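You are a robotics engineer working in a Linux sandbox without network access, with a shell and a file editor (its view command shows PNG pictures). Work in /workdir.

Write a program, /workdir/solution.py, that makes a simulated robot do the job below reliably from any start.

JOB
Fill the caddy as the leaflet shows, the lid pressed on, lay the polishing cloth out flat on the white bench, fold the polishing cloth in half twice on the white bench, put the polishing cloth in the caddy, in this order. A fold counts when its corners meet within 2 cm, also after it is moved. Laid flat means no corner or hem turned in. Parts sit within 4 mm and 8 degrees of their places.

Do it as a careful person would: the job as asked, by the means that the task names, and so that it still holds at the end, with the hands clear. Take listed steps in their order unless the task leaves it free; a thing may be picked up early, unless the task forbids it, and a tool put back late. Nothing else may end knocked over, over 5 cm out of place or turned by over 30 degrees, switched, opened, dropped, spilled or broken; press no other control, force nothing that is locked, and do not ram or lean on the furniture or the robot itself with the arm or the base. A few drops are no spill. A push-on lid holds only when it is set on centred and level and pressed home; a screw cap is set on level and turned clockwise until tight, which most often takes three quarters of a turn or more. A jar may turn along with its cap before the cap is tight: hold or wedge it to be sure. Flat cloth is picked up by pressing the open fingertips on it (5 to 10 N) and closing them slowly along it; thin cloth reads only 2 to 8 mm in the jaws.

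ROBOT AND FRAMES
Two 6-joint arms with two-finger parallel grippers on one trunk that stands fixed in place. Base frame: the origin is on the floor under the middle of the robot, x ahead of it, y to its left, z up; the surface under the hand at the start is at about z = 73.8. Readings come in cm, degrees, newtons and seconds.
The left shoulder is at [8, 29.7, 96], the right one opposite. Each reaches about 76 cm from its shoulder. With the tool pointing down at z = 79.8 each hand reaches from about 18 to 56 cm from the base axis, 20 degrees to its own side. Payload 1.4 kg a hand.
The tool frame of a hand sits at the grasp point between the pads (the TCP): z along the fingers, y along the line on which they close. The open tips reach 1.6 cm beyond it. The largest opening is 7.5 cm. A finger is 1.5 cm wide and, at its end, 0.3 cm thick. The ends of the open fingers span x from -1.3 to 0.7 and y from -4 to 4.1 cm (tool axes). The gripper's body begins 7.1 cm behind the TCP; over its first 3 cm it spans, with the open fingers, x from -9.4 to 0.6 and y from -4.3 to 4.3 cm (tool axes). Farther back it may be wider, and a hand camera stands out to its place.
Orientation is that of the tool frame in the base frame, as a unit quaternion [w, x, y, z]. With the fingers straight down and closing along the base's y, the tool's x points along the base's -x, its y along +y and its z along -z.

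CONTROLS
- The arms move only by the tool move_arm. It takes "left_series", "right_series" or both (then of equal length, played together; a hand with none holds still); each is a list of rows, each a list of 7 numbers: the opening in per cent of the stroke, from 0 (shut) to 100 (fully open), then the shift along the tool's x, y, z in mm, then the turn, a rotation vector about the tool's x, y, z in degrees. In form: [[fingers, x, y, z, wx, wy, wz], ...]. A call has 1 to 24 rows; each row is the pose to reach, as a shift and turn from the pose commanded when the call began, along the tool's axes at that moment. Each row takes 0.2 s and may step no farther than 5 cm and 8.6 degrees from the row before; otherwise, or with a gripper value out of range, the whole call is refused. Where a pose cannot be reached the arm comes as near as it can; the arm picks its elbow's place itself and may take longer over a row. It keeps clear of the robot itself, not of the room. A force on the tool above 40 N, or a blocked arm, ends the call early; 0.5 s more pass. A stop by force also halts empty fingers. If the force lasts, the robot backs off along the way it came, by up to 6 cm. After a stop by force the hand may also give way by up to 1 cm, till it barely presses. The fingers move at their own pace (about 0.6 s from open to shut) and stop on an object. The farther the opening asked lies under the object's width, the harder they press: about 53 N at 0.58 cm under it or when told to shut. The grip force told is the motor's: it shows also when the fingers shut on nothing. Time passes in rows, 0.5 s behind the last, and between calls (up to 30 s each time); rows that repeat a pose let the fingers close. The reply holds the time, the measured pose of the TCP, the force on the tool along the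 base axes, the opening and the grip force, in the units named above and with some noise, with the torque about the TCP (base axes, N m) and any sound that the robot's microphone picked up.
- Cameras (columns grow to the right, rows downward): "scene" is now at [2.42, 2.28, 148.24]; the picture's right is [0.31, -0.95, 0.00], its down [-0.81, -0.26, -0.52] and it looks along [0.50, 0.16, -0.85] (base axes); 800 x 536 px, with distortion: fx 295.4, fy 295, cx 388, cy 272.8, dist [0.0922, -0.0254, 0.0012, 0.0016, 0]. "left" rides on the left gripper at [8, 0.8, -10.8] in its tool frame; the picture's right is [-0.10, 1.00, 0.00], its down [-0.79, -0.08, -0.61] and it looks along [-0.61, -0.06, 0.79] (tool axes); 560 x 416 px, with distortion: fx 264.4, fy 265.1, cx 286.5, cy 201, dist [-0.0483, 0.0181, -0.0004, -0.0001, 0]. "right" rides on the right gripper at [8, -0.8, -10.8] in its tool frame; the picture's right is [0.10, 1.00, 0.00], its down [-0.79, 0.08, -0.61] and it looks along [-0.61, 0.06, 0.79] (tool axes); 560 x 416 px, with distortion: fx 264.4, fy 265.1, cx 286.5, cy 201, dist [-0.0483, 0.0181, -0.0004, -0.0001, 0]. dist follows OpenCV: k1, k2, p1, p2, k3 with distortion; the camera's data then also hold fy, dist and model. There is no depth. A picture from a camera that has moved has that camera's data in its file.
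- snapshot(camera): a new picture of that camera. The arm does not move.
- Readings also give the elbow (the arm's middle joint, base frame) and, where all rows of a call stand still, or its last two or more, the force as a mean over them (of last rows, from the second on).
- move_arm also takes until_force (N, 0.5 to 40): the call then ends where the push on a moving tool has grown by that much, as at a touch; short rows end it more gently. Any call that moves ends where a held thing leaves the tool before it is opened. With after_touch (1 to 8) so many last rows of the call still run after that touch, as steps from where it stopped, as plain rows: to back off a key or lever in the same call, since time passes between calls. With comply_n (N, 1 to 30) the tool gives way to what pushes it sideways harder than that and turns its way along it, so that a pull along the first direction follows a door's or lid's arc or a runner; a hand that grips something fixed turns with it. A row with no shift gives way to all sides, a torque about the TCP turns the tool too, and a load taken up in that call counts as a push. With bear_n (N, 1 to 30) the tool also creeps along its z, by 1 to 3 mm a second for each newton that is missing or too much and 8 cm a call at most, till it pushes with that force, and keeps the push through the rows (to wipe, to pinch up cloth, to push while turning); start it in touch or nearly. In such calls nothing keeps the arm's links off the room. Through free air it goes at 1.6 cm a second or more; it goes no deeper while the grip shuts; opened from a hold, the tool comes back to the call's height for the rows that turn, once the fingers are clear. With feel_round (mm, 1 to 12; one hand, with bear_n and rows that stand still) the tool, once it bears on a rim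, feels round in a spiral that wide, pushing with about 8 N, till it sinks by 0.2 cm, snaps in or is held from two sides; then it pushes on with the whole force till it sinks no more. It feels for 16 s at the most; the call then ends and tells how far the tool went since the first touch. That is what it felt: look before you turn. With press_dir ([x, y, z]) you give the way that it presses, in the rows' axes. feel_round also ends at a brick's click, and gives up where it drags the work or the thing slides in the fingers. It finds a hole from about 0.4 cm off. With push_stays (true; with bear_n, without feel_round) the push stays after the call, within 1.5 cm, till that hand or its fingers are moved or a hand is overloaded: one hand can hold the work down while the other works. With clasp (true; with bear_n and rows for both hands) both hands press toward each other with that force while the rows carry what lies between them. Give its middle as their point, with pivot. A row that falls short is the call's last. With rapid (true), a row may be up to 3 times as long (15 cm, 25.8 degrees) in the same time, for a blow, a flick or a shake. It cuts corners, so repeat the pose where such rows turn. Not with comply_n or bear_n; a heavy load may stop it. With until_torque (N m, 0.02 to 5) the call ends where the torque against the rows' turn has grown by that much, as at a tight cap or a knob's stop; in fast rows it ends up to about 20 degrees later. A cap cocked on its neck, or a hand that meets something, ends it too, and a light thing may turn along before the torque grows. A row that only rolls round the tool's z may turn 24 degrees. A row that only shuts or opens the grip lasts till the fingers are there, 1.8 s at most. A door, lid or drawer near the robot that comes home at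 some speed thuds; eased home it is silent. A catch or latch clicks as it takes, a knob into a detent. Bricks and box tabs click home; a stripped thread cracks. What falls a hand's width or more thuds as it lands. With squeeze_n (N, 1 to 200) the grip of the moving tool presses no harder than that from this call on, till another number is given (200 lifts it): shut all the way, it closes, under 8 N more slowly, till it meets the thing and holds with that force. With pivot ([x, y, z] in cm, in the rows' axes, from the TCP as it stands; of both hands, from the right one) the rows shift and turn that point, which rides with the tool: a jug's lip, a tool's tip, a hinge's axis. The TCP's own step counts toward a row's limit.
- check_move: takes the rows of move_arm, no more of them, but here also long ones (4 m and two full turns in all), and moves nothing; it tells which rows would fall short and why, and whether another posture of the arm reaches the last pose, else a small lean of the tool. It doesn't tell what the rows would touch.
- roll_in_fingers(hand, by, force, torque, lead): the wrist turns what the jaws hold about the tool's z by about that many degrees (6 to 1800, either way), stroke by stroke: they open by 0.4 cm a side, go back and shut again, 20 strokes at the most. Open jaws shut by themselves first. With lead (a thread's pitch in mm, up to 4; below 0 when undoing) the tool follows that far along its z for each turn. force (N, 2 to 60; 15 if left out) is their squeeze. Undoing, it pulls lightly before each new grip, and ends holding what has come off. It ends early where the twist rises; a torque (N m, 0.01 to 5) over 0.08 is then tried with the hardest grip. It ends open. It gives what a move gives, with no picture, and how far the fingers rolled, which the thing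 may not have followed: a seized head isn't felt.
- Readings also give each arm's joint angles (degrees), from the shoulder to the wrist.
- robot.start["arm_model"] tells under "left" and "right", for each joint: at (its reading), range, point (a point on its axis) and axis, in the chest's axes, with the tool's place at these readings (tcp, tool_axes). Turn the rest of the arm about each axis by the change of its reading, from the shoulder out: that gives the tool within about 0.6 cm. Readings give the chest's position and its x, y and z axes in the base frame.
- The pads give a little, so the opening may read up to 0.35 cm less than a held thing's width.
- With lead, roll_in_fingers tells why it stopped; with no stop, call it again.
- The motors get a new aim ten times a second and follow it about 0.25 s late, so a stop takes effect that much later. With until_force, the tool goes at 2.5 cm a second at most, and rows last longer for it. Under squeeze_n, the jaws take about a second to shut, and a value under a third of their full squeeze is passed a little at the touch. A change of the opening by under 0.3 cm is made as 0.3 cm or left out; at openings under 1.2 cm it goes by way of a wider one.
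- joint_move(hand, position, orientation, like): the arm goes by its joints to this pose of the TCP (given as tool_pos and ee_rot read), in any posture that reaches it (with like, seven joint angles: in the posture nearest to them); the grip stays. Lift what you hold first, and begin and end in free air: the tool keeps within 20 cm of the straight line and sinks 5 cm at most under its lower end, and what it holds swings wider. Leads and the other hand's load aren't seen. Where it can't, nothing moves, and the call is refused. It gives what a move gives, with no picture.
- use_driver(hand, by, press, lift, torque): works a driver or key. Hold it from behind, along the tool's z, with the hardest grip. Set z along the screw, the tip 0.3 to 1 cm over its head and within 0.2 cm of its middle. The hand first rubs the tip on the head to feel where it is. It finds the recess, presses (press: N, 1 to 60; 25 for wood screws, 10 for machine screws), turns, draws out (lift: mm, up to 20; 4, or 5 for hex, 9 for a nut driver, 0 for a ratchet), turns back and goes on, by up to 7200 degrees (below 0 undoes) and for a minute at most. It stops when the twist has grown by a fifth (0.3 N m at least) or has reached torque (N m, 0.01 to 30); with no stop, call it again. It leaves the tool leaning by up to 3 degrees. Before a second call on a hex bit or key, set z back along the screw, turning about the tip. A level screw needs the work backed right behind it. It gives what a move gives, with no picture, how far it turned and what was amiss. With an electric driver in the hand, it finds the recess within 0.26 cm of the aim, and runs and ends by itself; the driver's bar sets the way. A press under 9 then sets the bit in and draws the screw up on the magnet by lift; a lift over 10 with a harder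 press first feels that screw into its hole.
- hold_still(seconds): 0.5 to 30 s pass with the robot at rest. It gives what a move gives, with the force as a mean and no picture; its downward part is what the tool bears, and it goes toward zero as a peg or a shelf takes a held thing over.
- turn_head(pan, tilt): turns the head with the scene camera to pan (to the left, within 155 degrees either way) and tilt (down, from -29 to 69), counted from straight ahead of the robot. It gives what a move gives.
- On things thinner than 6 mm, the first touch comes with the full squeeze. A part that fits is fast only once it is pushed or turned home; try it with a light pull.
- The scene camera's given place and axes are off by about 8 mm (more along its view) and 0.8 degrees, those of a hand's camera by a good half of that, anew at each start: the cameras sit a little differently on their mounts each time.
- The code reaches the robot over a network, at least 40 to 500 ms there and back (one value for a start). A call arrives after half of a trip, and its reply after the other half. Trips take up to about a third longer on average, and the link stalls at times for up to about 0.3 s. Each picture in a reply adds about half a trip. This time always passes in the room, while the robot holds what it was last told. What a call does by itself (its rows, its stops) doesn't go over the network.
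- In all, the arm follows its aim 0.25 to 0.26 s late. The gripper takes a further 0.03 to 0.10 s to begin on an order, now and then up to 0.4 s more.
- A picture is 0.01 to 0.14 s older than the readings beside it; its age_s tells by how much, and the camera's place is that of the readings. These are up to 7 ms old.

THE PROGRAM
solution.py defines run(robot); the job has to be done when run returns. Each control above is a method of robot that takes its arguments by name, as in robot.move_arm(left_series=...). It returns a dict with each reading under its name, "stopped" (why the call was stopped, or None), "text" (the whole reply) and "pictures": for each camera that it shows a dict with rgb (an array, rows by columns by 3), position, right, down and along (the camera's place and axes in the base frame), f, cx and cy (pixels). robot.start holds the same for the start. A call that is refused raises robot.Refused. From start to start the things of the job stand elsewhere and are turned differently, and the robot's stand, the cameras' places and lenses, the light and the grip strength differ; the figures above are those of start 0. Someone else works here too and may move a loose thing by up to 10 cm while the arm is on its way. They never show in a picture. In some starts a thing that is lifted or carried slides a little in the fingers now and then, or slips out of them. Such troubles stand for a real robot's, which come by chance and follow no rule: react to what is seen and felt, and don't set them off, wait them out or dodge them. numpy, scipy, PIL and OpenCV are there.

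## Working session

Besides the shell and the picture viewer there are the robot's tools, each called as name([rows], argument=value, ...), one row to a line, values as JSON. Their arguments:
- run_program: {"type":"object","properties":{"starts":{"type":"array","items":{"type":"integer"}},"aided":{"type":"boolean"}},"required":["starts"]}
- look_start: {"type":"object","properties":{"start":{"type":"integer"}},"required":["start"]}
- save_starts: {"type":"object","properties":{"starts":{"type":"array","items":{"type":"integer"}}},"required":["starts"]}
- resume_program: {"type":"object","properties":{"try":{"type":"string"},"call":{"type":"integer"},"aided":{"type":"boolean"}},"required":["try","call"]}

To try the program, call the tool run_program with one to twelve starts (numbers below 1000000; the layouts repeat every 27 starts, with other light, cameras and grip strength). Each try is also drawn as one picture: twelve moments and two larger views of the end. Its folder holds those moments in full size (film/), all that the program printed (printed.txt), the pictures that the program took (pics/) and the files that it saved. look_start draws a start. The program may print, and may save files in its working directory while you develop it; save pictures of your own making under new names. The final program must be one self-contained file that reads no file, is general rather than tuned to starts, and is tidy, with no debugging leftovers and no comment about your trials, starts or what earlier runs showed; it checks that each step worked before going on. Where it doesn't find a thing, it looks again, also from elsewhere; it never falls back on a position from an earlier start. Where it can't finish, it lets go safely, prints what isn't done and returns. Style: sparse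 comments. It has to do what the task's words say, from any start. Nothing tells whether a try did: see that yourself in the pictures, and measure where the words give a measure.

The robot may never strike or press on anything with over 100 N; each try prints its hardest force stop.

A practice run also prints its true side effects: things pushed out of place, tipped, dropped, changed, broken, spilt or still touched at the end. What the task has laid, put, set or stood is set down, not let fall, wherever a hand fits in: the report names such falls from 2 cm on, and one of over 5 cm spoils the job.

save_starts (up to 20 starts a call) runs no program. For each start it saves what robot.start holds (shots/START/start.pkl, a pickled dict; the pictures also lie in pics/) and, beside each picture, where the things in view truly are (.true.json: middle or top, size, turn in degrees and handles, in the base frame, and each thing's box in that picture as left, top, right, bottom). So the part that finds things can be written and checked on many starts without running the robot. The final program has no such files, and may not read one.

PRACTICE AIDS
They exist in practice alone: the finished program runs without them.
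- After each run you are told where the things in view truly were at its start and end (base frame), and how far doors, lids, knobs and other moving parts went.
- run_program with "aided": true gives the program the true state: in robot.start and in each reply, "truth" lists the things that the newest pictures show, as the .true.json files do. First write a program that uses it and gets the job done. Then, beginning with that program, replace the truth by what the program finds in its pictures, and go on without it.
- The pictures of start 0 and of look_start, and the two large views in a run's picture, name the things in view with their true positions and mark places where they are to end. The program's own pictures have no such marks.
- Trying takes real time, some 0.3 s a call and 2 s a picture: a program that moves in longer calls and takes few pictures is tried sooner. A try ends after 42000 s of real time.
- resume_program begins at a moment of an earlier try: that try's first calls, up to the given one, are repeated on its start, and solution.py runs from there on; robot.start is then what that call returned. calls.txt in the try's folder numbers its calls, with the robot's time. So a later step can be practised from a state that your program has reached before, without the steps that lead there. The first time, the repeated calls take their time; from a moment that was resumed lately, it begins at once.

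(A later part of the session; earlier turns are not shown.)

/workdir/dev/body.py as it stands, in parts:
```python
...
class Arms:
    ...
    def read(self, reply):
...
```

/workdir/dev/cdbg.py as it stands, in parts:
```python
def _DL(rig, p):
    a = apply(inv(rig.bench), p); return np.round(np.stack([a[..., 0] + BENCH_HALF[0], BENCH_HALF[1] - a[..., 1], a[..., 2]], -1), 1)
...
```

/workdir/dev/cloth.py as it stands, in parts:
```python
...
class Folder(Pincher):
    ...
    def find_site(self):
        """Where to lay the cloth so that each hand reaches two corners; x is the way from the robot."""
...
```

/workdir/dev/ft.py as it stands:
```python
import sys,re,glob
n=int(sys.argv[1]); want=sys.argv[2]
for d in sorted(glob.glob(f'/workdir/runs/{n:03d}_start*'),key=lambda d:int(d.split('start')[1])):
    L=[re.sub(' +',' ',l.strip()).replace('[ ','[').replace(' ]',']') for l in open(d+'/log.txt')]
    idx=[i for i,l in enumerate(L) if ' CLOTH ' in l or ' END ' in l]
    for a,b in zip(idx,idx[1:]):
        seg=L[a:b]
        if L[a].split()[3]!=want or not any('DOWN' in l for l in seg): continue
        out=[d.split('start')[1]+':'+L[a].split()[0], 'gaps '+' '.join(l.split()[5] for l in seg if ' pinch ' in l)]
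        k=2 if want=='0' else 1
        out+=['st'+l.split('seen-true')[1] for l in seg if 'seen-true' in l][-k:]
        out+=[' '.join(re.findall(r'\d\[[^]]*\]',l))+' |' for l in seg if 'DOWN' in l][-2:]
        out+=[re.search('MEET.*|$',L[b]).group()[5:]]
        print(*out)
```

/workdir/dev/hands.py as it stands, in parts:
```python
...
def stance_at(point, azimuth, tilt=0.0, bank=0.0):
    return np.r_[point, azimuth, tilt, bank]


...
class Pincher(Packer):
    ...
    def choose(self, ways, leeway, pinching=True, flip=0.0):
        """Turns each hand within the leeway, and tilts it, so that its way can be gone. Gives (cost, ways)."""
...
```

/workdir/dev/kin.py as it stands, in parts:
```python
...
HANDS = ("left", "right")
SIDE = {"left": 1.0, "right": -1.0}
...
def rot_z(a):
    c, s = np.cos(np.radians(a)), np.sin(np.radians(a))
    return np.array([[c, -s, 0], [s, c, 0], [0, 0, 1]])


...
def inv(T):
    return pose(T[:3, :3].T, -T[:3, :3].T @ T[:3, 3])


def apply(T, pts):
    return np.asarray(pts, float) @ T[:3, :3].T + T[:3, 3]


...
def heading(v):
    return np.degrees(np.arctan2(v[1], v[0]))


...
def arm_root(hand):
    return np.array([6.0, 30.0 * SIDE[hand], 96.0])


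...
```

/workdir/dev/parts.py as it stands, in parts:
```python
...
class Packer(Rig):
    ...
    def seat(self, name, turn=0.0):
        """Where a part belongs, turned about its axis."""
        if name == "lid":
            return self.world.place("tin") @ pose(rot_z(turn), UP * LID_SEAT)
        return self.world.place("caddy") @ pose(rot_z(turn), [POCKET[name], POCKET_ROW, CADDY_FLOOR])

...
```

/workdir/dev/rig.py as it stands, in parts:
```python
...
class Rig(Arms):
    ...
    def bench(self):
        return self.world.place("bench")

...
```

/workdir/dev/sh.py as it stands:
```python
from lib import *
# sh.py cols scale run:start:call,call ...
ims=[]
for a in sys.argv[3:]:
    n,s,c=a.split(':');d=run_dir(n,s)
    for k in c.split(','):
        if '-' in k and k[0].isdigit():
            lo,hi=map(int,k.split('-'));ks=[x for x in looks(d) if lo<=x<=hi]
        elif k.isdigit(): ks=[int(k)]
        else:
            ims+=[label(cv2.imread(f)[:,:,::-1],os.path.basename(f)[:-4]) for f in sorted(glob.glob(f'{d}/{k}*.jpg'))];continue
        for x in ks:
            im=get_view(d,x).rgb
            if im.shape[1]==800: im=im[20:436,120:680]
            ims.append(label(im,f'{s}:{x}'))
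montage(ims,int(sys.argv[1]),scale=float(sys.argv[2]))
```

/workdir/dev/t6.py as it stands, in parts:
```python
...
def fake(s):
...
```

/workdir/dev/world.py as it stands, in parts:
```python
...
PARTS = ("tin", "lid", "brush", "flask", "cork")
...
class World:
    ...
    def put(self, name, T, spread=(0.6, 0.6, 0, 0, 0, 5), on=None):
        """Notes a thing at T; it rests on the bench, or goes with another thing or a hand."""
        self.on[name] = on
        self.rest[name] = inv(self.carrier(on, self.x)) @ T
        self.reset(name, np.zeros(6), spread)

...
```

```bash
cd /workdir/dev && grep -h "CLOTH 1\|CLOTH 2" ../runs/056_start*/log.txt | cut -c1-170 | tr -s ' ' | head -30; ./lg 56 42 336 420 'follow\|route\| obs \|touch\|STAGE\| inf \|^ \| hold \|stretch' 150 | head -40
```

```text
336 568s CLOTH 0 area 0.99 flaw 0.44 [-0.3 -0.4 -0. -0.1] 0.60 0.40 open 0.99 [0.1 0.1 0.1 0.1] 
338 575s corner [ 0.4 -0. ] seen-true [ 0. 0. -0.]
345 588s pinch left 1.3/0 0.27 [-98. 12. 0.]
347 591s corner [ 0.1 -0.5] seen-true [ 0.3 -0.5 -0.1]
355 604s pinch right 1.3/1 0.20 [82. 24. 0.]
359 612s lay -5.00 l [43 29]>[24 25] roll -88>-87 tilt 12 bank -50 lean 29 r [39 52]>[19 49] roll 58>45 tilt 35 bank 50 lean 14
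365 628s corner [-0.4 -0.5] seen-true [-0.5 -0.3 -0.1]
366 628s corner [0. 0.1] seen-true [-1.1 0.5 -0.1]
368 631s corner [-0. 0.6] seen-true [-0.5 0.5 -0.1]
369 631s corner [ 0.8 -0.4] seen-true [-0.3 -0.2 -0.1]
394 662s REL left 373 394 1.00 0.27 3.13 2.39 3.65 50.00 0.97 15.91 0.52 -0.27 0.67 0.82 1.80 0.85 0.69 1.80 0.90 0.38 1.80 0.84 -0.02 1.50
394 662s REL right 373 394 1.00 0.20 3.13 2.39 3.65 50.00 0.97 16.36 0.38 0.02 0.07 0.53 1.40 0.06 -0.08 1.50 0.04 -0.59 1.20 0.02 -0.49 1.10
397 672s CLOTH 0 area 0.55 flaw 10.29 open 0.56 
399 678s corner [-0. 0.6] seen-true [-0.1 0.3 -0. ]
407 689s pinch left 1.4/2 0.20 [-98. 12. 0.]
409 694s corner [ 0.4 -0.1] seen-true [-0.1 -0.3 -0. ]
416 704s pinch right 1.5/1 0.24 [82. 24. 0.]
```

```bash
cd /workdir/dev && python ft.py 52 1 | cut -c1-260; python ft.py 52 2 | cut -c1-260; cat e5.py | head -40
```

```text
1:792 gaps 0.24 st [-0.1 0.2 -0.7] 0[-5.4 -1. 2.2] 1[-4.5 -0.3 3.4] 2[-6. -1.9 0.5] 3[-5.1 0.5 0.5] | 0[-5.7 3. 2.2] 1[-5. 3.7 3.4] 2[-6.4 2.2 0.6] 3[-5.4 4.6 0.5] | [1.6 2.6] all 3.5
3:354 gaps 0.26 st [0.1 -0.3 0.1] 0[-4.8 -2. 0.2] 1[-6.1 -0.8 2.5] 2[-5.2 -1.1 2.3] 3[-6.1 -1.7 0.1] | 0[-5.2 -0.6 0.2] 1[-6.1 0.5 3.] 2[-5.3 0.2 2.7] 3[-6.5 -0.3 0.1] | [1.3 0.9] all 3.1
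4:481 gaps 0.24 st [-0.1 0.4 0.] 0[-6. -1.7 0.1] 1[2.9 4.1 0.5] 2[2. 2.9 1.6] 3[-5.2 -1.3 0.7] | 0[-6.2 -0.5 0.1] 1[2.7 5.3 0.5] 2[1.8 3.9 1.1] 3[-5.4 -0.2 0.7] | [1. 1.8] all 10.6
6:561 gaps 0.22 st [0.2 -0.8 -0.4] 0[-6.2 -1.7 0.6] 1[-5. -2.9 0.1] 2[-5.6 -0.6 1.3] 3[-4.6 -1.8 2.] | 0[-6.2 0.7 0.6] 1[-5. -0.6 0.1] 2[-5.4 1.9 2.] 3[-4.7 0.5 1.7] | [1.8 1.7] all 3.2
8:690 gaps 0.27 st [0.2 -0. 0.1] 0[-4.3 -1.4 2.] 1[-4.6 -0.8 2.4] 2[-5.8 -2. 0.1] 3[-6.6 -1.3 0.1] | 0[-4.6 1.8 2.2] 1[-4.6 2.5 2.8] 2[-5.8 1.3 0.1] 3[-6.6 1.9 0.1] | [0.9 1.] all 3.4
9:553 gaps 0.18 st [-1.4 -0.5 -0.6] 2[-3. -3.5 8.5] 3[-6.7 -6. 0.1] | [2.2 2.7] all 27.8
10:397 gaps 0.47 st [2.2 -1.1 -0.2] 0[-9.1 -1.3 0.1] 1[-8.2 -0.7 0.3] 2[-5.1 0.2 3.4] 3[-3.6 2.1 0.9] | 0[-9.4 2.3 0.1] 1[-8.6 2.9 0.3] 2[-4.7 0.8 2.5] 3[-3. 4.4 2.4] | [1.1 4.] all 7.2
11:583 gaps 0.25 st [3.1 0. -0.4] 0[-9.4 -1.5 0.5] 1[-4.3 -0.9 1.6] 2[-5.5 -2.6 0.9] | 0[-9.1 2.3 0.5] 1[-4.3 2.7 1.3] 2[-5.7 1.3 0.5] 3[-10.7 2.2 0.6] | [1.6 2.1] all 6.4
15:279 gaps 0.20 st [2.3 -0.7 -0.6] 0[-8.3 -1.9 0.1] 1[-8.1 -1.2 0.6] 2[-5.4 -2.7 1.6] 3[0.2 5. 0.8] | 0[-8.3 1.8 0.1] 1[-8.1 2.4 0.6] 2[-5.3 0.8 1.8] 3[0. 8.8 0.5] | [0.8 9.6] all 10.9
1:816 gaps 0.44 st [0.2 -0.1 -0.5] 0[2. -4.3 1.3] 1[2.2 -4.8 3.] 2[2.1 -3.3 0.7] 3[0.9 -2.6 1.] | 0[-1.2 -4.3 0.9] 1[-0.9 -4.6 2.4] 2[-1.2 -3.4 1.2] 3[-2.5 -2.6 0.9] | [1.6 1.5] all 2.9
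3:381 gaps 0.48 st [-0. 0.1 -0.] 0[-2.2 -1.1 1.5] 1[-5.1 -0.8 2.4] 2[-4.5 -1.4 3.1] 3[-4.2 -0.8 0.7] | 0[-2.9 2.7 0.8] 1[-5.8 3.1 1.8] 2[-5.1 2.7 2.] 3[-5.1 3. 0.7] | [2.2 0.8] all 3.1
4:507 gaps 0.51 st [0.8 -0.7 -0.] 0[3.1 -3.6 1.5] 1[-5. -1. 1.1] 2[-4.1 -1. 2.6] 3[2.3 -4.6 1.1] | 0[-0.3 -4. 0.6] 1[-9.4 -1.4 1.1] 2[-8.5 -2.4 1.8] 3[-0.8 -5.1 1.1] | [1.3 1.5] all 9.4
6:586 gaps 0.43 st [-0.1 -0.8 -0.5] 0[-5.5 -2.4 1.8] 1[-3.3 -2.3 0.7] 2[-5.6 -1.3 4.1] 3[-4.7 -2.1 3.5] | 0[-6.1 1. 0.9] 1[-4.8 0.8 0.7] 2[-5.7 1.4 2.4] 3[-4.9 0.8 1.8] | [1.3 1.2] all 2.0
8:738 gaps 0.44 st [-0.6 -0.2 0.] 0[-6. 0.2 7.2] 1[-4.8 1.8 7.7] 2[-6.6 -5.6 0.1] 3[-2.6 -2.1 3.5] | [1.4 3.4] all 3.5

def _fmt(v): return '[' + ' '.join('%.1f' % x for x in v) + ']'
def gf(rig, h): return '%.2f/%.1f' % (rig.gap(h), rig.state[h + '_finger_force'])
def pinch(self, hand, stance, force, lead):
    self.touch(hand, stance, force); out = []; A = np.array([unit(lead), UP])
    def see(): shot(self, hand); out.append(gf(self, hand) + _fmt(A @ (self.tips(hand) - stance[:3])))
    see()
    for g in _D.shut:
        self.play({hand: [(self.order[hand], x) for x in np.linspace(self.grip[hand], g, 4)[1:]]}, squeeze_n=200); see()
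    self.carry({hand: [moved(stance, UP * 1 + lead / 2)]}, 1.0); see()
    self.jaws(hand, 0.0, 2, squeeze_n=7); see()
    self.carry({hand: [moved(stance, UP * 2 + lead)]}, 1.0)
    say('  pinch', *out, gf(self, hand)); return True
Pincher.pinch = pinch
def shot(rig, hand):
    v = rig.look(hand); cv2.imwrite('p%03d.jpg' % _D.calls, v.rgb[:, :, ::-1]); return _corners(rig)
def trial(rig, corner, grip, tag):
    best = (np.inf,)
    for hand in HANDS:
        start = rig.hem_stance(corner, grip)
        way = [start, moved(start, corner.inward * 3 + UP * 6)] + rig.onto(corner, grip, start[3], ARC[3:])
        cost, ways = rig.choose({hand: way}, 16, flip=0.5)
        best = min(best, (cost, ways, hand), key=lambda p: p[0])
    _, ways, hand = best; way = ways[hand]; A = np.array([corner.along, corner.inward, UP])
    P0 = _corners(rig); near = _D.near = getattr(_D, 'near', None) or sorted(range(4), key=lambda k: P0[k, 2])
    s = rig.take_hem(hand, way[0], corner, grip); way += s - way[0]
    rig.carry({hand: way[1:2]}, 1.5, free=True); P1 = shot(rig, hand); t = rig.tips(hand); g = gf(rig, hand)
    rig.carry({hand: way[2:]}, 1.2, free=True)
    rig.slip_off(ways, grip); P2 = shot(rig, hand)
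    say('TRIAL', tag, hand[0], 't%d b%d' % (way[0, 4], way[-1, 5]), g, 'dz', _fmt(P1[near, 2] - t[2]), 'moved', *[_fmt((A @ (P2[k] - P0[k]))[:2]) for k in near], 'z', _fmt(P2[near, 2] - rig.world.level), 'all %.1f>%.1f' % tuple(spatial.distance.pdist(P[near]).max() for P in (P0, P2)))
def dbg_down(*a): pass
def run(robot):
    rig = restore(Folder, robot)
    o = rig.see_cloth(); P = _corners(rig)
    sides = sorted([-a.inward for a, b in o.hems() if np.abs((P - a.point) @ a.inward).max() < 2.5], key=lambda s: s @ rig.bench[:3, 0])
    for _D.shut, bite, bank in (((3.4, 2.3), 4.3, 8), ((2.6, 1.6), 3.3, 10), ((3, 1.8), 4.3, 8)):
        o = rig.see_cloth(); dbg('cloth', rig, o, sides)
        c = max(o.hem(sides[1]), key=lambda e: e.point @ sides[0])
        trial(rig, c, FOURFOLD._replace(aside=5.5, thick=9, release=4.6, low=2.2, bank=bank, bite=bite, opening=bite + 1.1, short=2.4), 'Q')
```

```bash
cd /workdir/dev && grep -h "TWO" ../runs/059_start42/log.txt | cut -c1-170 | tr -s ' ' | head -30; ls ../runs/059_start42 | tr '\n' ' '; python sh.py 3 0.8 59:42:p; grep -n "JOINT_M\|def tool_axes" -A1 kin.py | head -30
```

```text
40 650s TWO half 1.94 [ 0.7 -12.6 0.4] [ 0.1 12.8 0.5] [-0.7 12.3 0.3] [ -0.1 -12.4 0.1] xy 25.4 len 0.1
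47 661s TWO hang 0.48 [ 0.1 -1.9 1.2] [1.9 2.5 0.4] [-1.6 0.3 2.2] [-0.3 -1. 2. ] xy 4.8 len -0.3
49 665s TWO down 0.48 [-1.1 -1.6 0.5] [4.1 0.3 0.7] [-2. 2. 0.3] [-1.1 -0.7 0.1] xy 6.4 len 10.3
52 671s TWO hang 0.48 [-0.3 -1.6 0.9] [2.4 1.9 0.6] [-1.6 1. 2. ] [-0.4 -1.4 1.9] xy 4.4 len 0.6
55 678s TWO down 0.48 [-1.6 -0.8 0.1] [ 3.6 -0.2 0.1] [-0.4 1.1 0.1] [-1.7 -0.1 0.3] xy 5.2 len 11.0
58 684s TWO hang 0.48 [-1.1 -1.8 2.7] [2. 1. 1.1] [0.3 2. 3. ] [-1.2 -1.2 3.5] xy 4.2 len 0.6
60 687s TWO down 0.48 [-2.1 -1.5 0.5] [3.1 0.1 0.2] [1.3 2.3 0.1] [-2.3 -0.9 0.2] xy 5.6 len 10.3
63 693s TWO hang 0.48 [-1.6 -1.7 1.7] [1.9 1.4 1.1] [1. 2.1 2.2] [-1.3 -1.8 2.6] xy 4.8 len 0.6
65 697s TWO down 0.48 [-2.7 -1.4 1.1] [ 2.5 -0.1 0.2] [3.1 1.9 0.2] [-3. -0.4 0.1] xy 6.6 len 10.5
68 703s TWO hang 0.48 [-1.6 -2. 1.3] [2.1 1.2 0.9] [1.6 2.1 1.9] [-2. -1.3 2.2] xy 5.2 len 0.6
71 710s TWO down 0.48 [-2.7 -1.2 1.4] [2.3 0.1 0.3] [3.1 1.4 0.2] [-2.6 -0.2 0.1] xy 6.4 len 10.6
74 716s TWO hang 0.48 [-1.7 -1.9 2.7] [1.4 1.1 1.4] [2.1 1.8 3.3] [-1.8 -1. 3.5] xy 5.3 len 0.6
76 720s TWO down 0.48 [-2.6 -1.7 1.3] [2.5 0.1 0.2] [2.5 2.4 0.1] [-2.3 -0.7 0.1] xy 6.6 len 10.2
79 724s TWO free 3.47 [-2.7 -1.8 1.3] [2.5 0.1 0.2] [2.5 2.3 0.2] [-2.3 -0.6 0.1] xy 6.6 len 2.9
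c032_top.jpg c081_top.jpg calls.txt film film.png k005.jpg k007.jpg k034.jpg log.txt p016.jpg p017.jpg p028.jpg p029.jpg p040.jpg p047.jpg p049.jpg p079.jpg pics printed.txt replies.pkl solution.py state_s32.pkl state_s81.pkl 94:def tool_axes(azimuth, tilt):
95-    """Jaws level, fingers leaning from straight down toward the azimuth."""
--
105:JOINT_MIN = np.array([-145.0, -52, 16, -87, -86, -116])
106:JOINT_MAX = np.array([145.0, 116, 172, 87, 86, 116])
107-
--
149:    if strict and ((q < JOINT_MIN) | (q > JOINT_MAX)).any():
150-        return None
```

View /workdir/v/a.png

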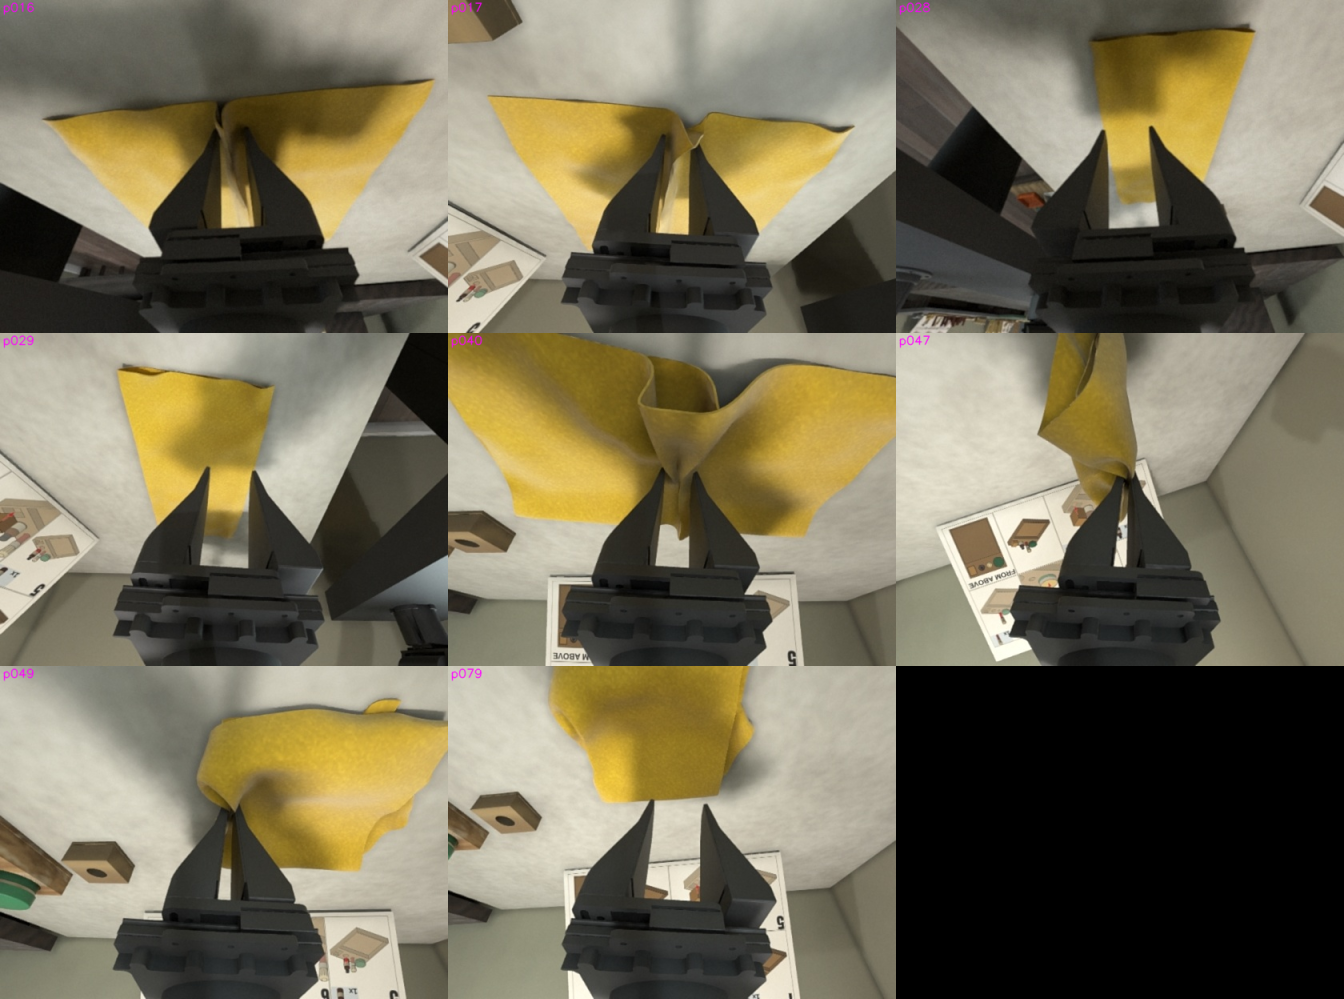

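```bash
cd /workdir/dev && grep -l "find_site" t*.py h*.py; cat t17.py | head -40; sed -n 1,60p world.py; cat truth.py
```

```text
t10.py
import numpy as np, glob
np.set_printoptions(precision=2, suppress=True, linewidth=200)
R=[];P=[]
for f in sorted(glob.glob('/workdir/runs/053_start*/log.txt')):
    s=int(f.split('start')[1].split('/')[0]); last={}; bias=[]
    for l in open(f):
        w=l.replace('[',' ').replace(']',' ').split()
        if len(w)>3 and w[2]=='PINCH': last[w[3]]=list(map(float,w[4:]))
        if len(w)>3 and w[2]=='stretch': span=float(w[-1])
        if len(w)>3 and w[2]=='corner': bias.append(list(map(float,w[-3:-1])) if 'None' not in l else [0,0])
        if len(w)>3 and w[2]=='REL': R.append([s,w[3]=='left']+list(map(float,w[4:]))); P.append(last[w[3]]+[span]+bias[-2 if w[3]=='left' else -1])
P=np.array(P);R=np.array(R)
A,B,C,LA,LC=[R[:,9+3*i:12+3*i].copy() for i in range(5)]
for X in (A,B,C,LA,LC): X[:,0]+=R[:,4]
p=dict(zip('nth aside bite bank force half lift roll shove tilt halfgap gap span b0 b1'.split(),P.T)); p.update(low=R[:,5],rbank=R[:,6]/50,wide=R[:,7],moving=R[:,8],left=R[:,1])
p['span']=p['span']+2*p['aside']
print('span',p['span'].mean(),p['span'].std(),'bias',np.median(P[:,-2:],0),1.48*np.median(abs(P[:,-2:]-np.median(P[:,-2:],0)),0))
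for s in (8,11,15): p['s%d'%s]=1.*(R[:,0]==s)
ok=np.hypot(p['b0'],p['b1'])<2
names='aside bite force half lift shove span b0 b1 low rbank wide left s8 s11 s15'.split()
X=np.c_[[p[n]-p[n].mean() for n in names]+[np.ones(len(R))]].T[ok]
for n,Y in (('A',A),('B',B),('C',C)):
  for k in range(2):
    c=np.linalg.lstsq(X,Y[ok,k],rcond=None)[0]; r=Y[ok,k]-X@c; se=np.sqrt(np.diag(np.linalg.inv(X.T@X)))*r.std()
    print(n,k,' '.join('%s %.2f'%(m,v) for m,v,e in zip(names+['1'],c,se) if abs(v)>1.8*e),'| res %.2f mad %.2f'%(r.std(),1.48*np.median(abs(r))))
print(np.corrcoef(B[::2,0],B[1::2,0])[0,1],np.corrcoef(B[::2,1],B[1::2,1])[0,1])
D=C-LC; E=B-LA
h,e=np.histogram(D[:,1],np.arange(2,11,.4)); print(' '.join('%.1f:%d'%x for x in zip(e,h)))
h,e=np.histogram(D[:,0],np.arange(-4,4,.4)); print(' '.join('%.1f:%d'%x for x in zip(e,h)))
import cv2
im=np.full((500,1000,3),255,np.uint8)
for a,b,l in zip(D[::2],D[1::2],R[::2,5]):
    c=(0,0,255) if l>2.9 else (255,0,0)
    cv2.circle(im,(int(a[1]*45),int(500-b[1]*45)),4,c,-1); cv2.circle(im,(int(750+a[0]*50),int(250-b[0]*50)),4,c,-1)
for k in (4.24,8.48): cv2.line(im,(int(k*45),0),(int(k*45),500),(0,0,0)); cv2.line(im,(0,int(500-k*45)),(500,int(500-k*45)),(0,0,0))
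cv2.line(im,(750,0),(750,500),(0,0,0));cv2.line(im,(520,250),(1000,250),(0,0,0))
cv2.imwrite('/workdir/v/a.png',im)


# ---------------------------------------------------------------- the things of the job

CADDY_TOP, CADDY_FLOOR = 3.0, 0.6
POCKET_ROW, POCKET_DEPTH = 10.8, CADDY_TOP - CADDY_FLOOR
POCKET = {"tin": -7.2, "brush": -2.0, "flask": 2.5, "cork": 7.91}
TRAY_MIDDLE, TRAY_HALF = np.array([0.0, -4.0, CADDY_FLOOR]), 10.0
BENCH_HALF = np.array([34.8, 48.2])
LEAFLET_FACE = np.array([[0, -21, 0.2], [14.3, -21, 26.5], [14.3, 21, 26.5], [0, 21, 0.2]])
PARTS = ("tin", "lid", "brush", "flask", "cork")
SHAPES = {
    "bench": Wire([stroke(rectangle([0, 0, 0], BENCH_HALF), 1.0, True),
                   stroke(rectangle([0, 0, -3], BENCH_HALF)[[0, 3]], 2.0)]),
    "leaflet": Wire([stroke(LEAFLET_FACE, 1.0, True)]),
    "caddy": Box([21.4, 29.4, CADDY_TOP], "wood", 0.8, [
        ring([POCKET["tin"], POCKET_ROW, CADDY_TOP], 2.8, 48),
        ring([POCKET["brush"], POCKET_ROW, CADDY_TOP], 0.99, 28),
        ring([POCKET["flask"], POCKET_ROW, CADDY_TOP], 1.7, 36),
        stroke(rectangle([POCKET["cork"], POCKET_ROW, CADDY_TOP], [1.95, 2.65]), 0.4, True),
        stroke(rectangle([0, TRAY_MIDDLE[1], CADDY_TOP], [TRAY_HALF] * 2), 1.0, True)]),
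    "stand": Box([5.0, 5.0, 2.4], "olive", top=[ring([0, 0, 2.4], 1.05, 16)]),
    "tin": Lathe([(2.68, 0), (2.7, 0.45), (2.7, 3.1), (2.68, 4.32)], [1, 2, 3], "- green - yellow"),
    "lid": Lathe([(2.94, 0), (2.94, 0.95), (2.84, 1.08)], [0, 2], "green - green"),
    "brush": Lathe([(0.85, 0), (0.85, 4.4), (1.02, 5.8), (1.12, 5.85), (1.16, 7.9), (1.5, 10.7), (1.0, 11)],
                   [0, 2], "red red - - bristle - bristle"),
    "flask": Lathe([(1.55, 0), (1.57, 2.5), (1.57, 5.1), (1.55, 5.7), (0.95, 6.9), (1.0, 6.95), (1.0, 8.3)],
                   [0, 1, 2, 6], "brown pale - brown - black black"),
    "cork": Box([3.5, 4.9, 4.75], "wood"),
}


class World:
    """Kalman filter over the cameras' and joints' errors and the places of the things."""

    PLAY = np.array([0.14, 0.14, 0.2, 0.25, 0.2, 0.2])

    def __init__(self, mounts):
        self.mounts = mounts
        self.x, self.P, self.slot = np.zeros(0), np.zeros((0, 0)), {}
        self.rest, self.on, self.q = {}, {}, {}
        self.seen_from = {hand: np.zeros(6) for hand in HANDS}
        self.reset("head", np.zeros(6), [0.5, 0.5, 0.8, 0.55, 0.55, 0.55])
        for hand in HANDS:
            self.reset((hand, "joints"), np.zeros(6), [0.9, 1.3, 1.6, 2.8, 2.2, 2.6])
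            self.reset((hand, "play"), np.zeros(6), self.PLAY)
            self.reset((hand, "mount"), np.zeros(6), [0.3, 0.3, 0.5, 0.3, 0.3, 0.3])

    def reset(self, key, value, spread):
        if key not in self.slot:
            self.slot[key] = slice(len(self.x), len(self.x) + len(value))
            self.x, self.P = np.pad(self.x, (0, len(value))), np.pad(self.P, (0, len(value)))
        s = self.slot[key]
        self.x[s], self.P[s], self.P[:, s] = value, 0, 0
        self.loosen(key, spread)

    def loosen(self, key, spread):
        s = self.slot[key]
        self.P[s, s] += np.diag(np.square(spread))

import json,glob,pickle,numpy as np
def things(s):
    th={}
    for c in ['scene','left','right']:
        for t in json.load(open(f'/workdir/shots/{s}/pics/000_{c}.true.json'))['things']:
            th[t['name']+('_top' if 'top' in t else '')]=t
    return th
```

```bash
cd /workdir/dev && cat t10.py; sed -n 60,110p world.py
```

```text
from t6 import *
import lib
np.set_printoptions(precision=1,suppress=True)
exec(open('cdbg.py').read())
class Sq:
    def __init__(s,m,ax,sz): s.b=(m,np.array(ax),np.array(sz,float))
    def box(s): return s.b
class Done(Exception): pass
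def dbg(k,r,*a):
    global out
    if k=='lay': out+=' lay %.1f'%a[0]+(' run%d'%norm((a[1]['left'][0]-a[1]['left'][-1])[:2]) if a[1] else '');raise Done
    if k=='stowplan': out+=' | stow %.1f %s'%(a[0],_ways(r,a[2]) if V else '');raise Done
    if k=='foldplan': costs.append(a[2])
lib.dbg=dbg
V=sys.argv[1]=='v'
for s in map(int,sys.argv[2:]):
    r=fake(s);r.__class__=Folder;r.heap=r.heap[:0];t=time.time()
    if 'caddy' not in r.world.on: print(s,'no caddy');continue
    for n in PARTS: r.world.put(n,r.seat(n),on='caddy')
    S=r.site=r.find_site();out='%d L%s R%s site %s %d'%(s,*[_DL(r,arm_root(h))[:2].astype(int) for h in HANDS],_DL(r,S[:3,3])[:2],round(heading((inv(r.bench)@S)[:3,0])))
    for sense in (1,-1):
        r.stance={h:np.r_[apply(S,[0,13*SIDE[h],37]),heading(S[:3,0])+45*SIDE[h]*sense,0] for h in HANDS}
        try: r.lay({h:90+90*sense for h in HANDS},sense)
        except Done: pass
    try:
        m,ax,sz=S[:3,3],S[:3,:2].T,np.array([29.7,29.7]);sides=[]
        for k in range(2):
            costs=[];way,holds,ways=r.plan_fold(Sq(m,ax,sz),sides);out+=' | fold %.1f %s'%(min(costs),_ways(r,ways) if V else [r.reach(h,w[-1])[1] for h,w in ways.items()])
            m=m+way*7.4;sz=np.where(np.abs(ax@way)>.7,14.8,sz);sides.append(way)
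        r.stow(Sq(m,ax,sz),sides)
    except Done: pass
    except Slip as e: out+=' '+str(e)
    print(out,'%.0fs'%(time.time()-t))

    def put(self, name, T, spread=(0.6, 0.6, 0, 0, 0, 5), on=None):
        """Notes a thing at T; it rests on the bench, or goes with another thing or a hand."""
        self.on[name] = on
        self.rest[name] = inv(self.carrier(on, self.x)) @ T
        self.reset(name, np.zeros(6), spread)

    def forget(self, name):
        self.rest.pop(name, None)
        self.on.pop(name, None)

    def riders(self, carrier):
        return [name for name, on in self.on.items() if on == carrier]

    @property
    def level(self):
        return self.x[self.slot["bench"]][3]

    def carrier(self, on, x):
        if on in HANDS:
            return self.tool(on, self.q[on], x)
        return self.place(on, x) if on else pose(p=UP * x[self.slot["bench"]][3])

    def place(self, name, x=None):
        x = self.x if x is None else x
        a = x[self.slot[name]]
        if name == "bench":
            return pose(rot_z(a[2]), a[[0, 1, 3]])
        rest = self.rest[name]
        return self.carrier(self.on[name], x) @ pose(rot_vec(a[3:]) @ rest[:3, :3], rest[:3, 3] + a[:3])

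    def mount(self, hand, x=None):
        return self.mounts[hand] @ twist((self.x if x is None else x)[self.slot[hand, "mount"]])

    def kinship(self, hand, q):
        return np.exp(-(norm(q - self.seen_from[hand]) / 45) ** 2)

    def joint_error(self, hand, q, x=None):
        x = self.x if x is None else x
        return x[self.slot[hand, "joints"]] + self.kinship(hand, q) * x[self.slot[hand, "play"]]

    def tool(self, hand, q, x=None):
        return fk(hand, q + self.joint_error(hand, q, x))

    def arm_moved(self, hand, q):
        keep = self.kinship(hand, q) * (0.85 if norm(q - self.seen_from[hand]) > 0.3 else 1)
        s = self.slot[hand, "play"]
        self.x[s] *= keep
        self.P[s] *= keep
        self.P[:, s] *= keep
        self.loosen((hand, "play"), self.PLAY * np.sqrt(1 - keep ** 2))
```

```bash
cd /workdir/dev && cat t6.py; sed -n 88,161p kin.py
```

```text
from lib import *
def fake(s):
    d=pickle.load(open(f'/workdir/shots/{s}/start.pkl','rb'));th=things(s)
    class R: start=d
    r=Packer.__new__(Packer);Arms.__init__(r,R);r.world=w=World({});w.q=r.q;tb=th['white bench_top']
    w.reset('bench',[*tb['top'][:2],tb['yaw']+90,tb['top'][2]],[.1]*4)
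    for n,N in NAMES.items():
        if N in th: w.put(n,pose(rot_z(th[N]['yaw']*(n in('caddy','cork','stand'))),[*th[N]['centre'][:2],w.level]))
    if 'stand' not in w.on: w.put('stand',r.bench@pose(p=[-7,-13,0]))
    w.put('leaflet',r.bench@pose(p=[10,-7,0]))
    c=np.array(th['polishing cloth']['centre']) if 'polishing cloth' in th else None
    r.heap=np.zeros((0,3)) if c is None else c+np.random.default_rng(0).uniform(-1,1,(40,3))*[7,4,0]
    return r
if __name__=='__main__':
  def dbg(k,*a):
    global out
    if k=='plan':
        b=a[2];out+=' | %s %.1f'%(a[1],b[0])+(' %s t%d%s'%(b[1][0],b[2].tilt,' RELAY' if b[4] is not None else '') if len(b)>2 else ' (%d,%d)'%a[3:5])
  import lib;lib.dbg=dbg
  for s in map(int,sys.argv[1:]):
    r=fake(s);out='';t=time.time()
    if 'caddy' not in r.world.on: print(s,'no caddy');continue
    for n in PARTS:
        if n in r.world.on:
            try: r.plan(n)
            except Trouble as e: pass
        r.world.put(n,r.seat(n),on='caddy')
    print(s,out,'%.0fs'%(time.time()-t))


def toward(a):
    return np.array([np.cos(np.radians(a)), np.sin(np.radians(a)), 0.0])


def tool_axes(azimuth, tilt):
    """Jaws level, fingers leaning from straight down toward the azimuth."""
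    return rot_z(azimuth) @ rot_y(-tilt) @ np.diag([-1.0, 1.0, -1.0])


# ---------------------------------------------------------------- arm model

SHOULDER_OUT, UPPER_ARM, WRIST_LINK = 2.0, 26.4, 7.4
FOREARM = np.array([24.5, 0.0, 6.0])
WRIST_TO_TCP = np.array([4.4, 0.0, 16.63])
TOOL_AT_ZERO = np.array([[0.0, 0, 1], [0, 1, 0], [-1, 0, 0]])
JOINT_MIN = np.array([-145.0, -52, 16, -87, -86, -116])
JOINT_MAX = np.array([145.0, 116, 172, 87, 86, 116])


def arm_root(hand):
    return np.array([6.0, 30.0 * SIDE[hand], 96.0])


def chain(hand, q):
    """Tool pose and the points shoulder, elbow, forearm's end, wrist."""
    R = rot_z(q[0])
    shoulder = arm_root(hand) + R[:, 0] * SHOULDER_OUT
    R = R @ rot_y(q[1])
    elbow = shoulder + R[:, 2] * UPPER_ARM
    R = R @ rot_y(q[2] - 90)
    fore = elbow + R @ FOREARM
    R = R @ rot_y(q[3])
    wrist = fore + R[:, 0] * WRIST_LINK
    R = R @ rot_z(q[4]) @ rot_x(q[5]) @ TOOL_AT_ZERO
    return pose(R, wrist + R @ WRIST_TO_TCP), np.array([shoulder, elbow, fore, wrist])


def fk(hand, q):
    return chain(hand, q)[0]


def ik(hand, T, strict=True):
    R = T[:3, :3]
    w = T[:3, 3] - R @ WRIST_TO_TCP - arm_root(hand)
    q1 = heading(w)
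    M = rot_z(-q1) @ R @ TOOL_AT_ZERO.T
    q5 = np.degrees(np.arcsin(np.clip(M[1, 0], -1, 1)))
    pitch = np.degrees(np.arctan2(-M[2, 0], M[0, 0]))
    q6 = np.degrees(np.arctan2(-M[1, 2], M[1, 1]))
    out = np.hypot(w[0], w[1]) - SHOULDER_OUT - WRIST_LINK * np.cos(np.radians(pitch))
    up = w[2] + WRIST_LINK * np.sin(np.radians(pitch))
    a, b = UPPER_ARM, norm(FOREARM)
    c = (out * out + up * up - a * a - b * b) / (2 * a * b)
    if strict and abs(c) > 1:
        return None
    bend = np.arccos(np.clip(c, -1, 1))
    q2 = np.degrees(np.arctan2(out, up) - np.arctan2(b * np.sin(bend), a + b * np.cos(bend)))
    q3 = np.degrees(bend + np.arctan2(FOREARM[2], FOREARM[0]))
    q = np.array([q1, q2, q3, wrap(pitch + 90 - q2 - q3), q5, q6])
    if strict and ((q < JOINT_MIN) | (q > JOINT_MAX)).any():
        return None
    return q


def jacobian(hand, q):
    """Shift (cm) and turn (degrees) of the tool in base axes for each degree of a joint."""
    T, (shoulder, elbow, fore, wrist) = chain(hand, q)
    plane = rot_z(q[0])
    axes = np.array([UP, plane[:, 1], plane[:, 1], plane[:, 1],
                     (plane @ rot_y(q[1] + q[2] + q[3] - 90))[:, 2], T[:3, 2]])
    at = np.array([arm_root(hand), shoulder, elbow, fore, wrist, wrist])
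    return np.vstack([np.radians(np.cross(axes, T[:3, 3] - at)).T, axes.T])
```

```bash
cd /workdir/dev && cat > t19.py <<'E'
from t6 import *
exec(open('cdbg.py').read())
for s in map(int,sys.argv[1:]):
    r=fake(s);r.__class__=Folder;r.heap=r.heap[:0];t=time.time()
    for n in PARTS:
        if 'caddy' in r.world.on: r.world.put(n,r.seat(n),on='caddy')
    S=r.site=r.find_site();print('%d L%s R%s site %s %d'%(s,*[_DL(r,arm_root(h))[:2].astype(int) for h in HANDS],_DL(r,S[:3,3])[:2],round(heading((inv(r.bench)@S)[:3,0]))))
    for d,l in ((14,32),(14,42),(20,32),(20,42)):
        m=apply(r.bench,[d-34.8,48.2-l,0]);out=[]
        for a in range(-75,106,15):
            y=rot_z(a)@r.bench[:3,1]
            c,w=r.choose({h:[stance_at(m+y*SIDE[h]*5.7,heading(-y*SIDE[h]))] for h in HANDS},10,flip=0.5)
            out.append('%d:%.1f'%(a,c)+('(%d,%d)'%(w['left'][0,4],w['right'][0,4]) if w else ''))
        print(d,l,*[o for o in out if 'inf' not in o],'%.0fs'%(time.time()-t),flush=True)
E
(python t19.py 42 17 & python t19.py 18 2 > /tmp/o2; wait; cat /tmp/o2)
```

```text
18 L[-46  21] R[-11  70] site [17.3 39.7] 90
14 32 15:2.7(46,46) 30:2.3(46,46) 45:2.1(46,-35) 60:2.1(46,-35) 3s
14 42 15:2.8(46,46) 30:2.1(46,-35) 45:2.1(46,-35) 60:2.1(46,-35) 75:2.7(46,-35) 90:4.1(46,-24) 4s
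20 32 30:4.2(46,46) 45:2.1(46,-35) 5s
20 42 30:4.8(46,-24) 45:2.2(46,-35) 60:2.7(46,-35) 7s
2 L[-36  21] R[-4 72] site [17.3 39.7] 90
14 32 0:2.1(-35,46) 15:2.3(46,46) 30:2.3(46,46) 45:2.2(46,-35) 60:2.1(46,-35) 75:2.2(46,-35) 3s
14 42 -15:2.8(46,46) 0:2.3(46,46) 15:2.3(46,46) 30:2.5(46,-35) 45:2.1(46,-35) 60:2.1(46,-35) 75:2.1(46,-35) 90:2.2(46,-35) 105:3.0(46,-24) 4s
20 32 0:4.3(46,46) 15:2.3(46,46) 30:2.3(46,46) 45:2.1(46,-35) 60:2.2(46,-35) 6s
20 42 0:4.3(46,46) 15:3.4(-35,35) 30:3.0(46,-24) 45:2.1(46,-35) 60:2.1(46,-35) 75:2.2(46,-35) 90:3.8(46,-24) 8sTraceback (most recent call last):
  File "/workdir/dev/t19.py", line 4, in <module>
    r=fake(s);r.__class__=Folder;r.heap=r.heap[:0];t=time.time()
  File "/workdir/dev/t6.py", line 3, in fake
    d=pickle.load(open(f'/workdir/shots/{s}/start.pkl','rb'));th=things(s)
                  ~~~~^^^^^^^^^^^^^^^^^^^^^^^^^^^^^^^^^^^^^^
FileNotFoundError: [Errno 2] No such file or directory: '/workdir/shots/42/start.pkl'
```

```bash
cd /workdir/dev && (python t19.py 15 17 | cut -c1-220 & python t19.py 26 23 > /tmp/o2; wait; cut -c1-220 /tmp/o2)
```

```text
15 L[-17  16] R[-18  76] site [20.3 36.7] -10
14 32 -75:6.6(-24,46) -60:2.2(-35,46) -45:2.1(-35,46) -30:2.1(-35,46) -15:2.1(-35,46) 0:2.3(46,46) 15:2.3(46,46) 30:2.3(46,46) 45:2.8(46,46) 3s
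14 42 -75:8.3(-24,46) -60:2.7(-35,46) -45:2.1(-35,46) -30:2.1(-35,46) -15:2.3(46,46) 0:2.3(46,46) 15:2.3(46,46) 30:2.1(46,-35) 45:2.1(46,-35) 60:3.9(46,-24) 4s
20 32 -45:2.7(-35,46) -30:2.1(-35,46) -15:2.1(-35,46) 0:2.2(-35,46) 15:2.3(46,46) 30:2.8(46,46) 6s
20 42 -45:3.0(-24,46) -30:2.1(-35,46) -15:2.2(-35,46) 0:2.3(46,46) 15:3.4(46,-24) 30:3.0(46,-24) 8s
17 L[-37  27] R[-30  87] site [15.8 41.2] 0
14 32 0:4.4(46,46) 3s
14 42 0:2.1(-35,46) 15:2.7(46,46) 5s
20 32 7s
20 42 0:4.7(46,46) 9s
26 L[-52  25] R[-3 60] site [17.3 33.7] 90
14 32 30:4.2(46,46) 45:2.1(46,-35) 60:2.1(46,-35) 75:2.1(46,-35) 90:2.1(46,-35) 105:3.0(46,-24) 2s
14 42 30:2.7(46,-35) 45:2.1(46,-35) 60:2.1(46,-35) 75:2.1(46,-35) 90:2.1(46,-35) 4s
20 32 60:2.2(46,-35) 75:2.2(46,-35) 90:3.2(46,-24) 6s
20 42 60:4.2(46,-35) 75:2.2(46,-35) 90:2.2(46,-35) 7s
23 L[-8 16] R[-14  75] site [23.3 32.2] -30
14 32 -45:7.7(-35,35) -30:2.1(-35,46) -15:2.1(-35,46) 0:2.3(46,46) 15:2.3(46,46) 30:4.6(35,-35) 3s
14 42 -45:4.2(-35,35) -30:2.1(-35,46) -15:2.3(46,46) 0:2.3(46,46) 15:2.3(46,46) 30:2.7(35,-35) 4s
20 32 -75:6.0(-35,46) -60:2.1(-35,46) -45:2.1(-35,46) -30:2.1(-35,46) -15:2.1(-35,46) 0:2.3(46,46) 15:2.3(46,46) 30:2.3(46,-35) 6s
20 42 -75:3.0(-24,46) -60:2.1(-35,46) -45:2.1(-35,46) -30:2.1(-35,46) -15:2.3(46,46) 0:2.3(46,46) 15:3.5(46,-24) 30:3.0(46,-24) 45:3.0(46,-24) 8s
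```

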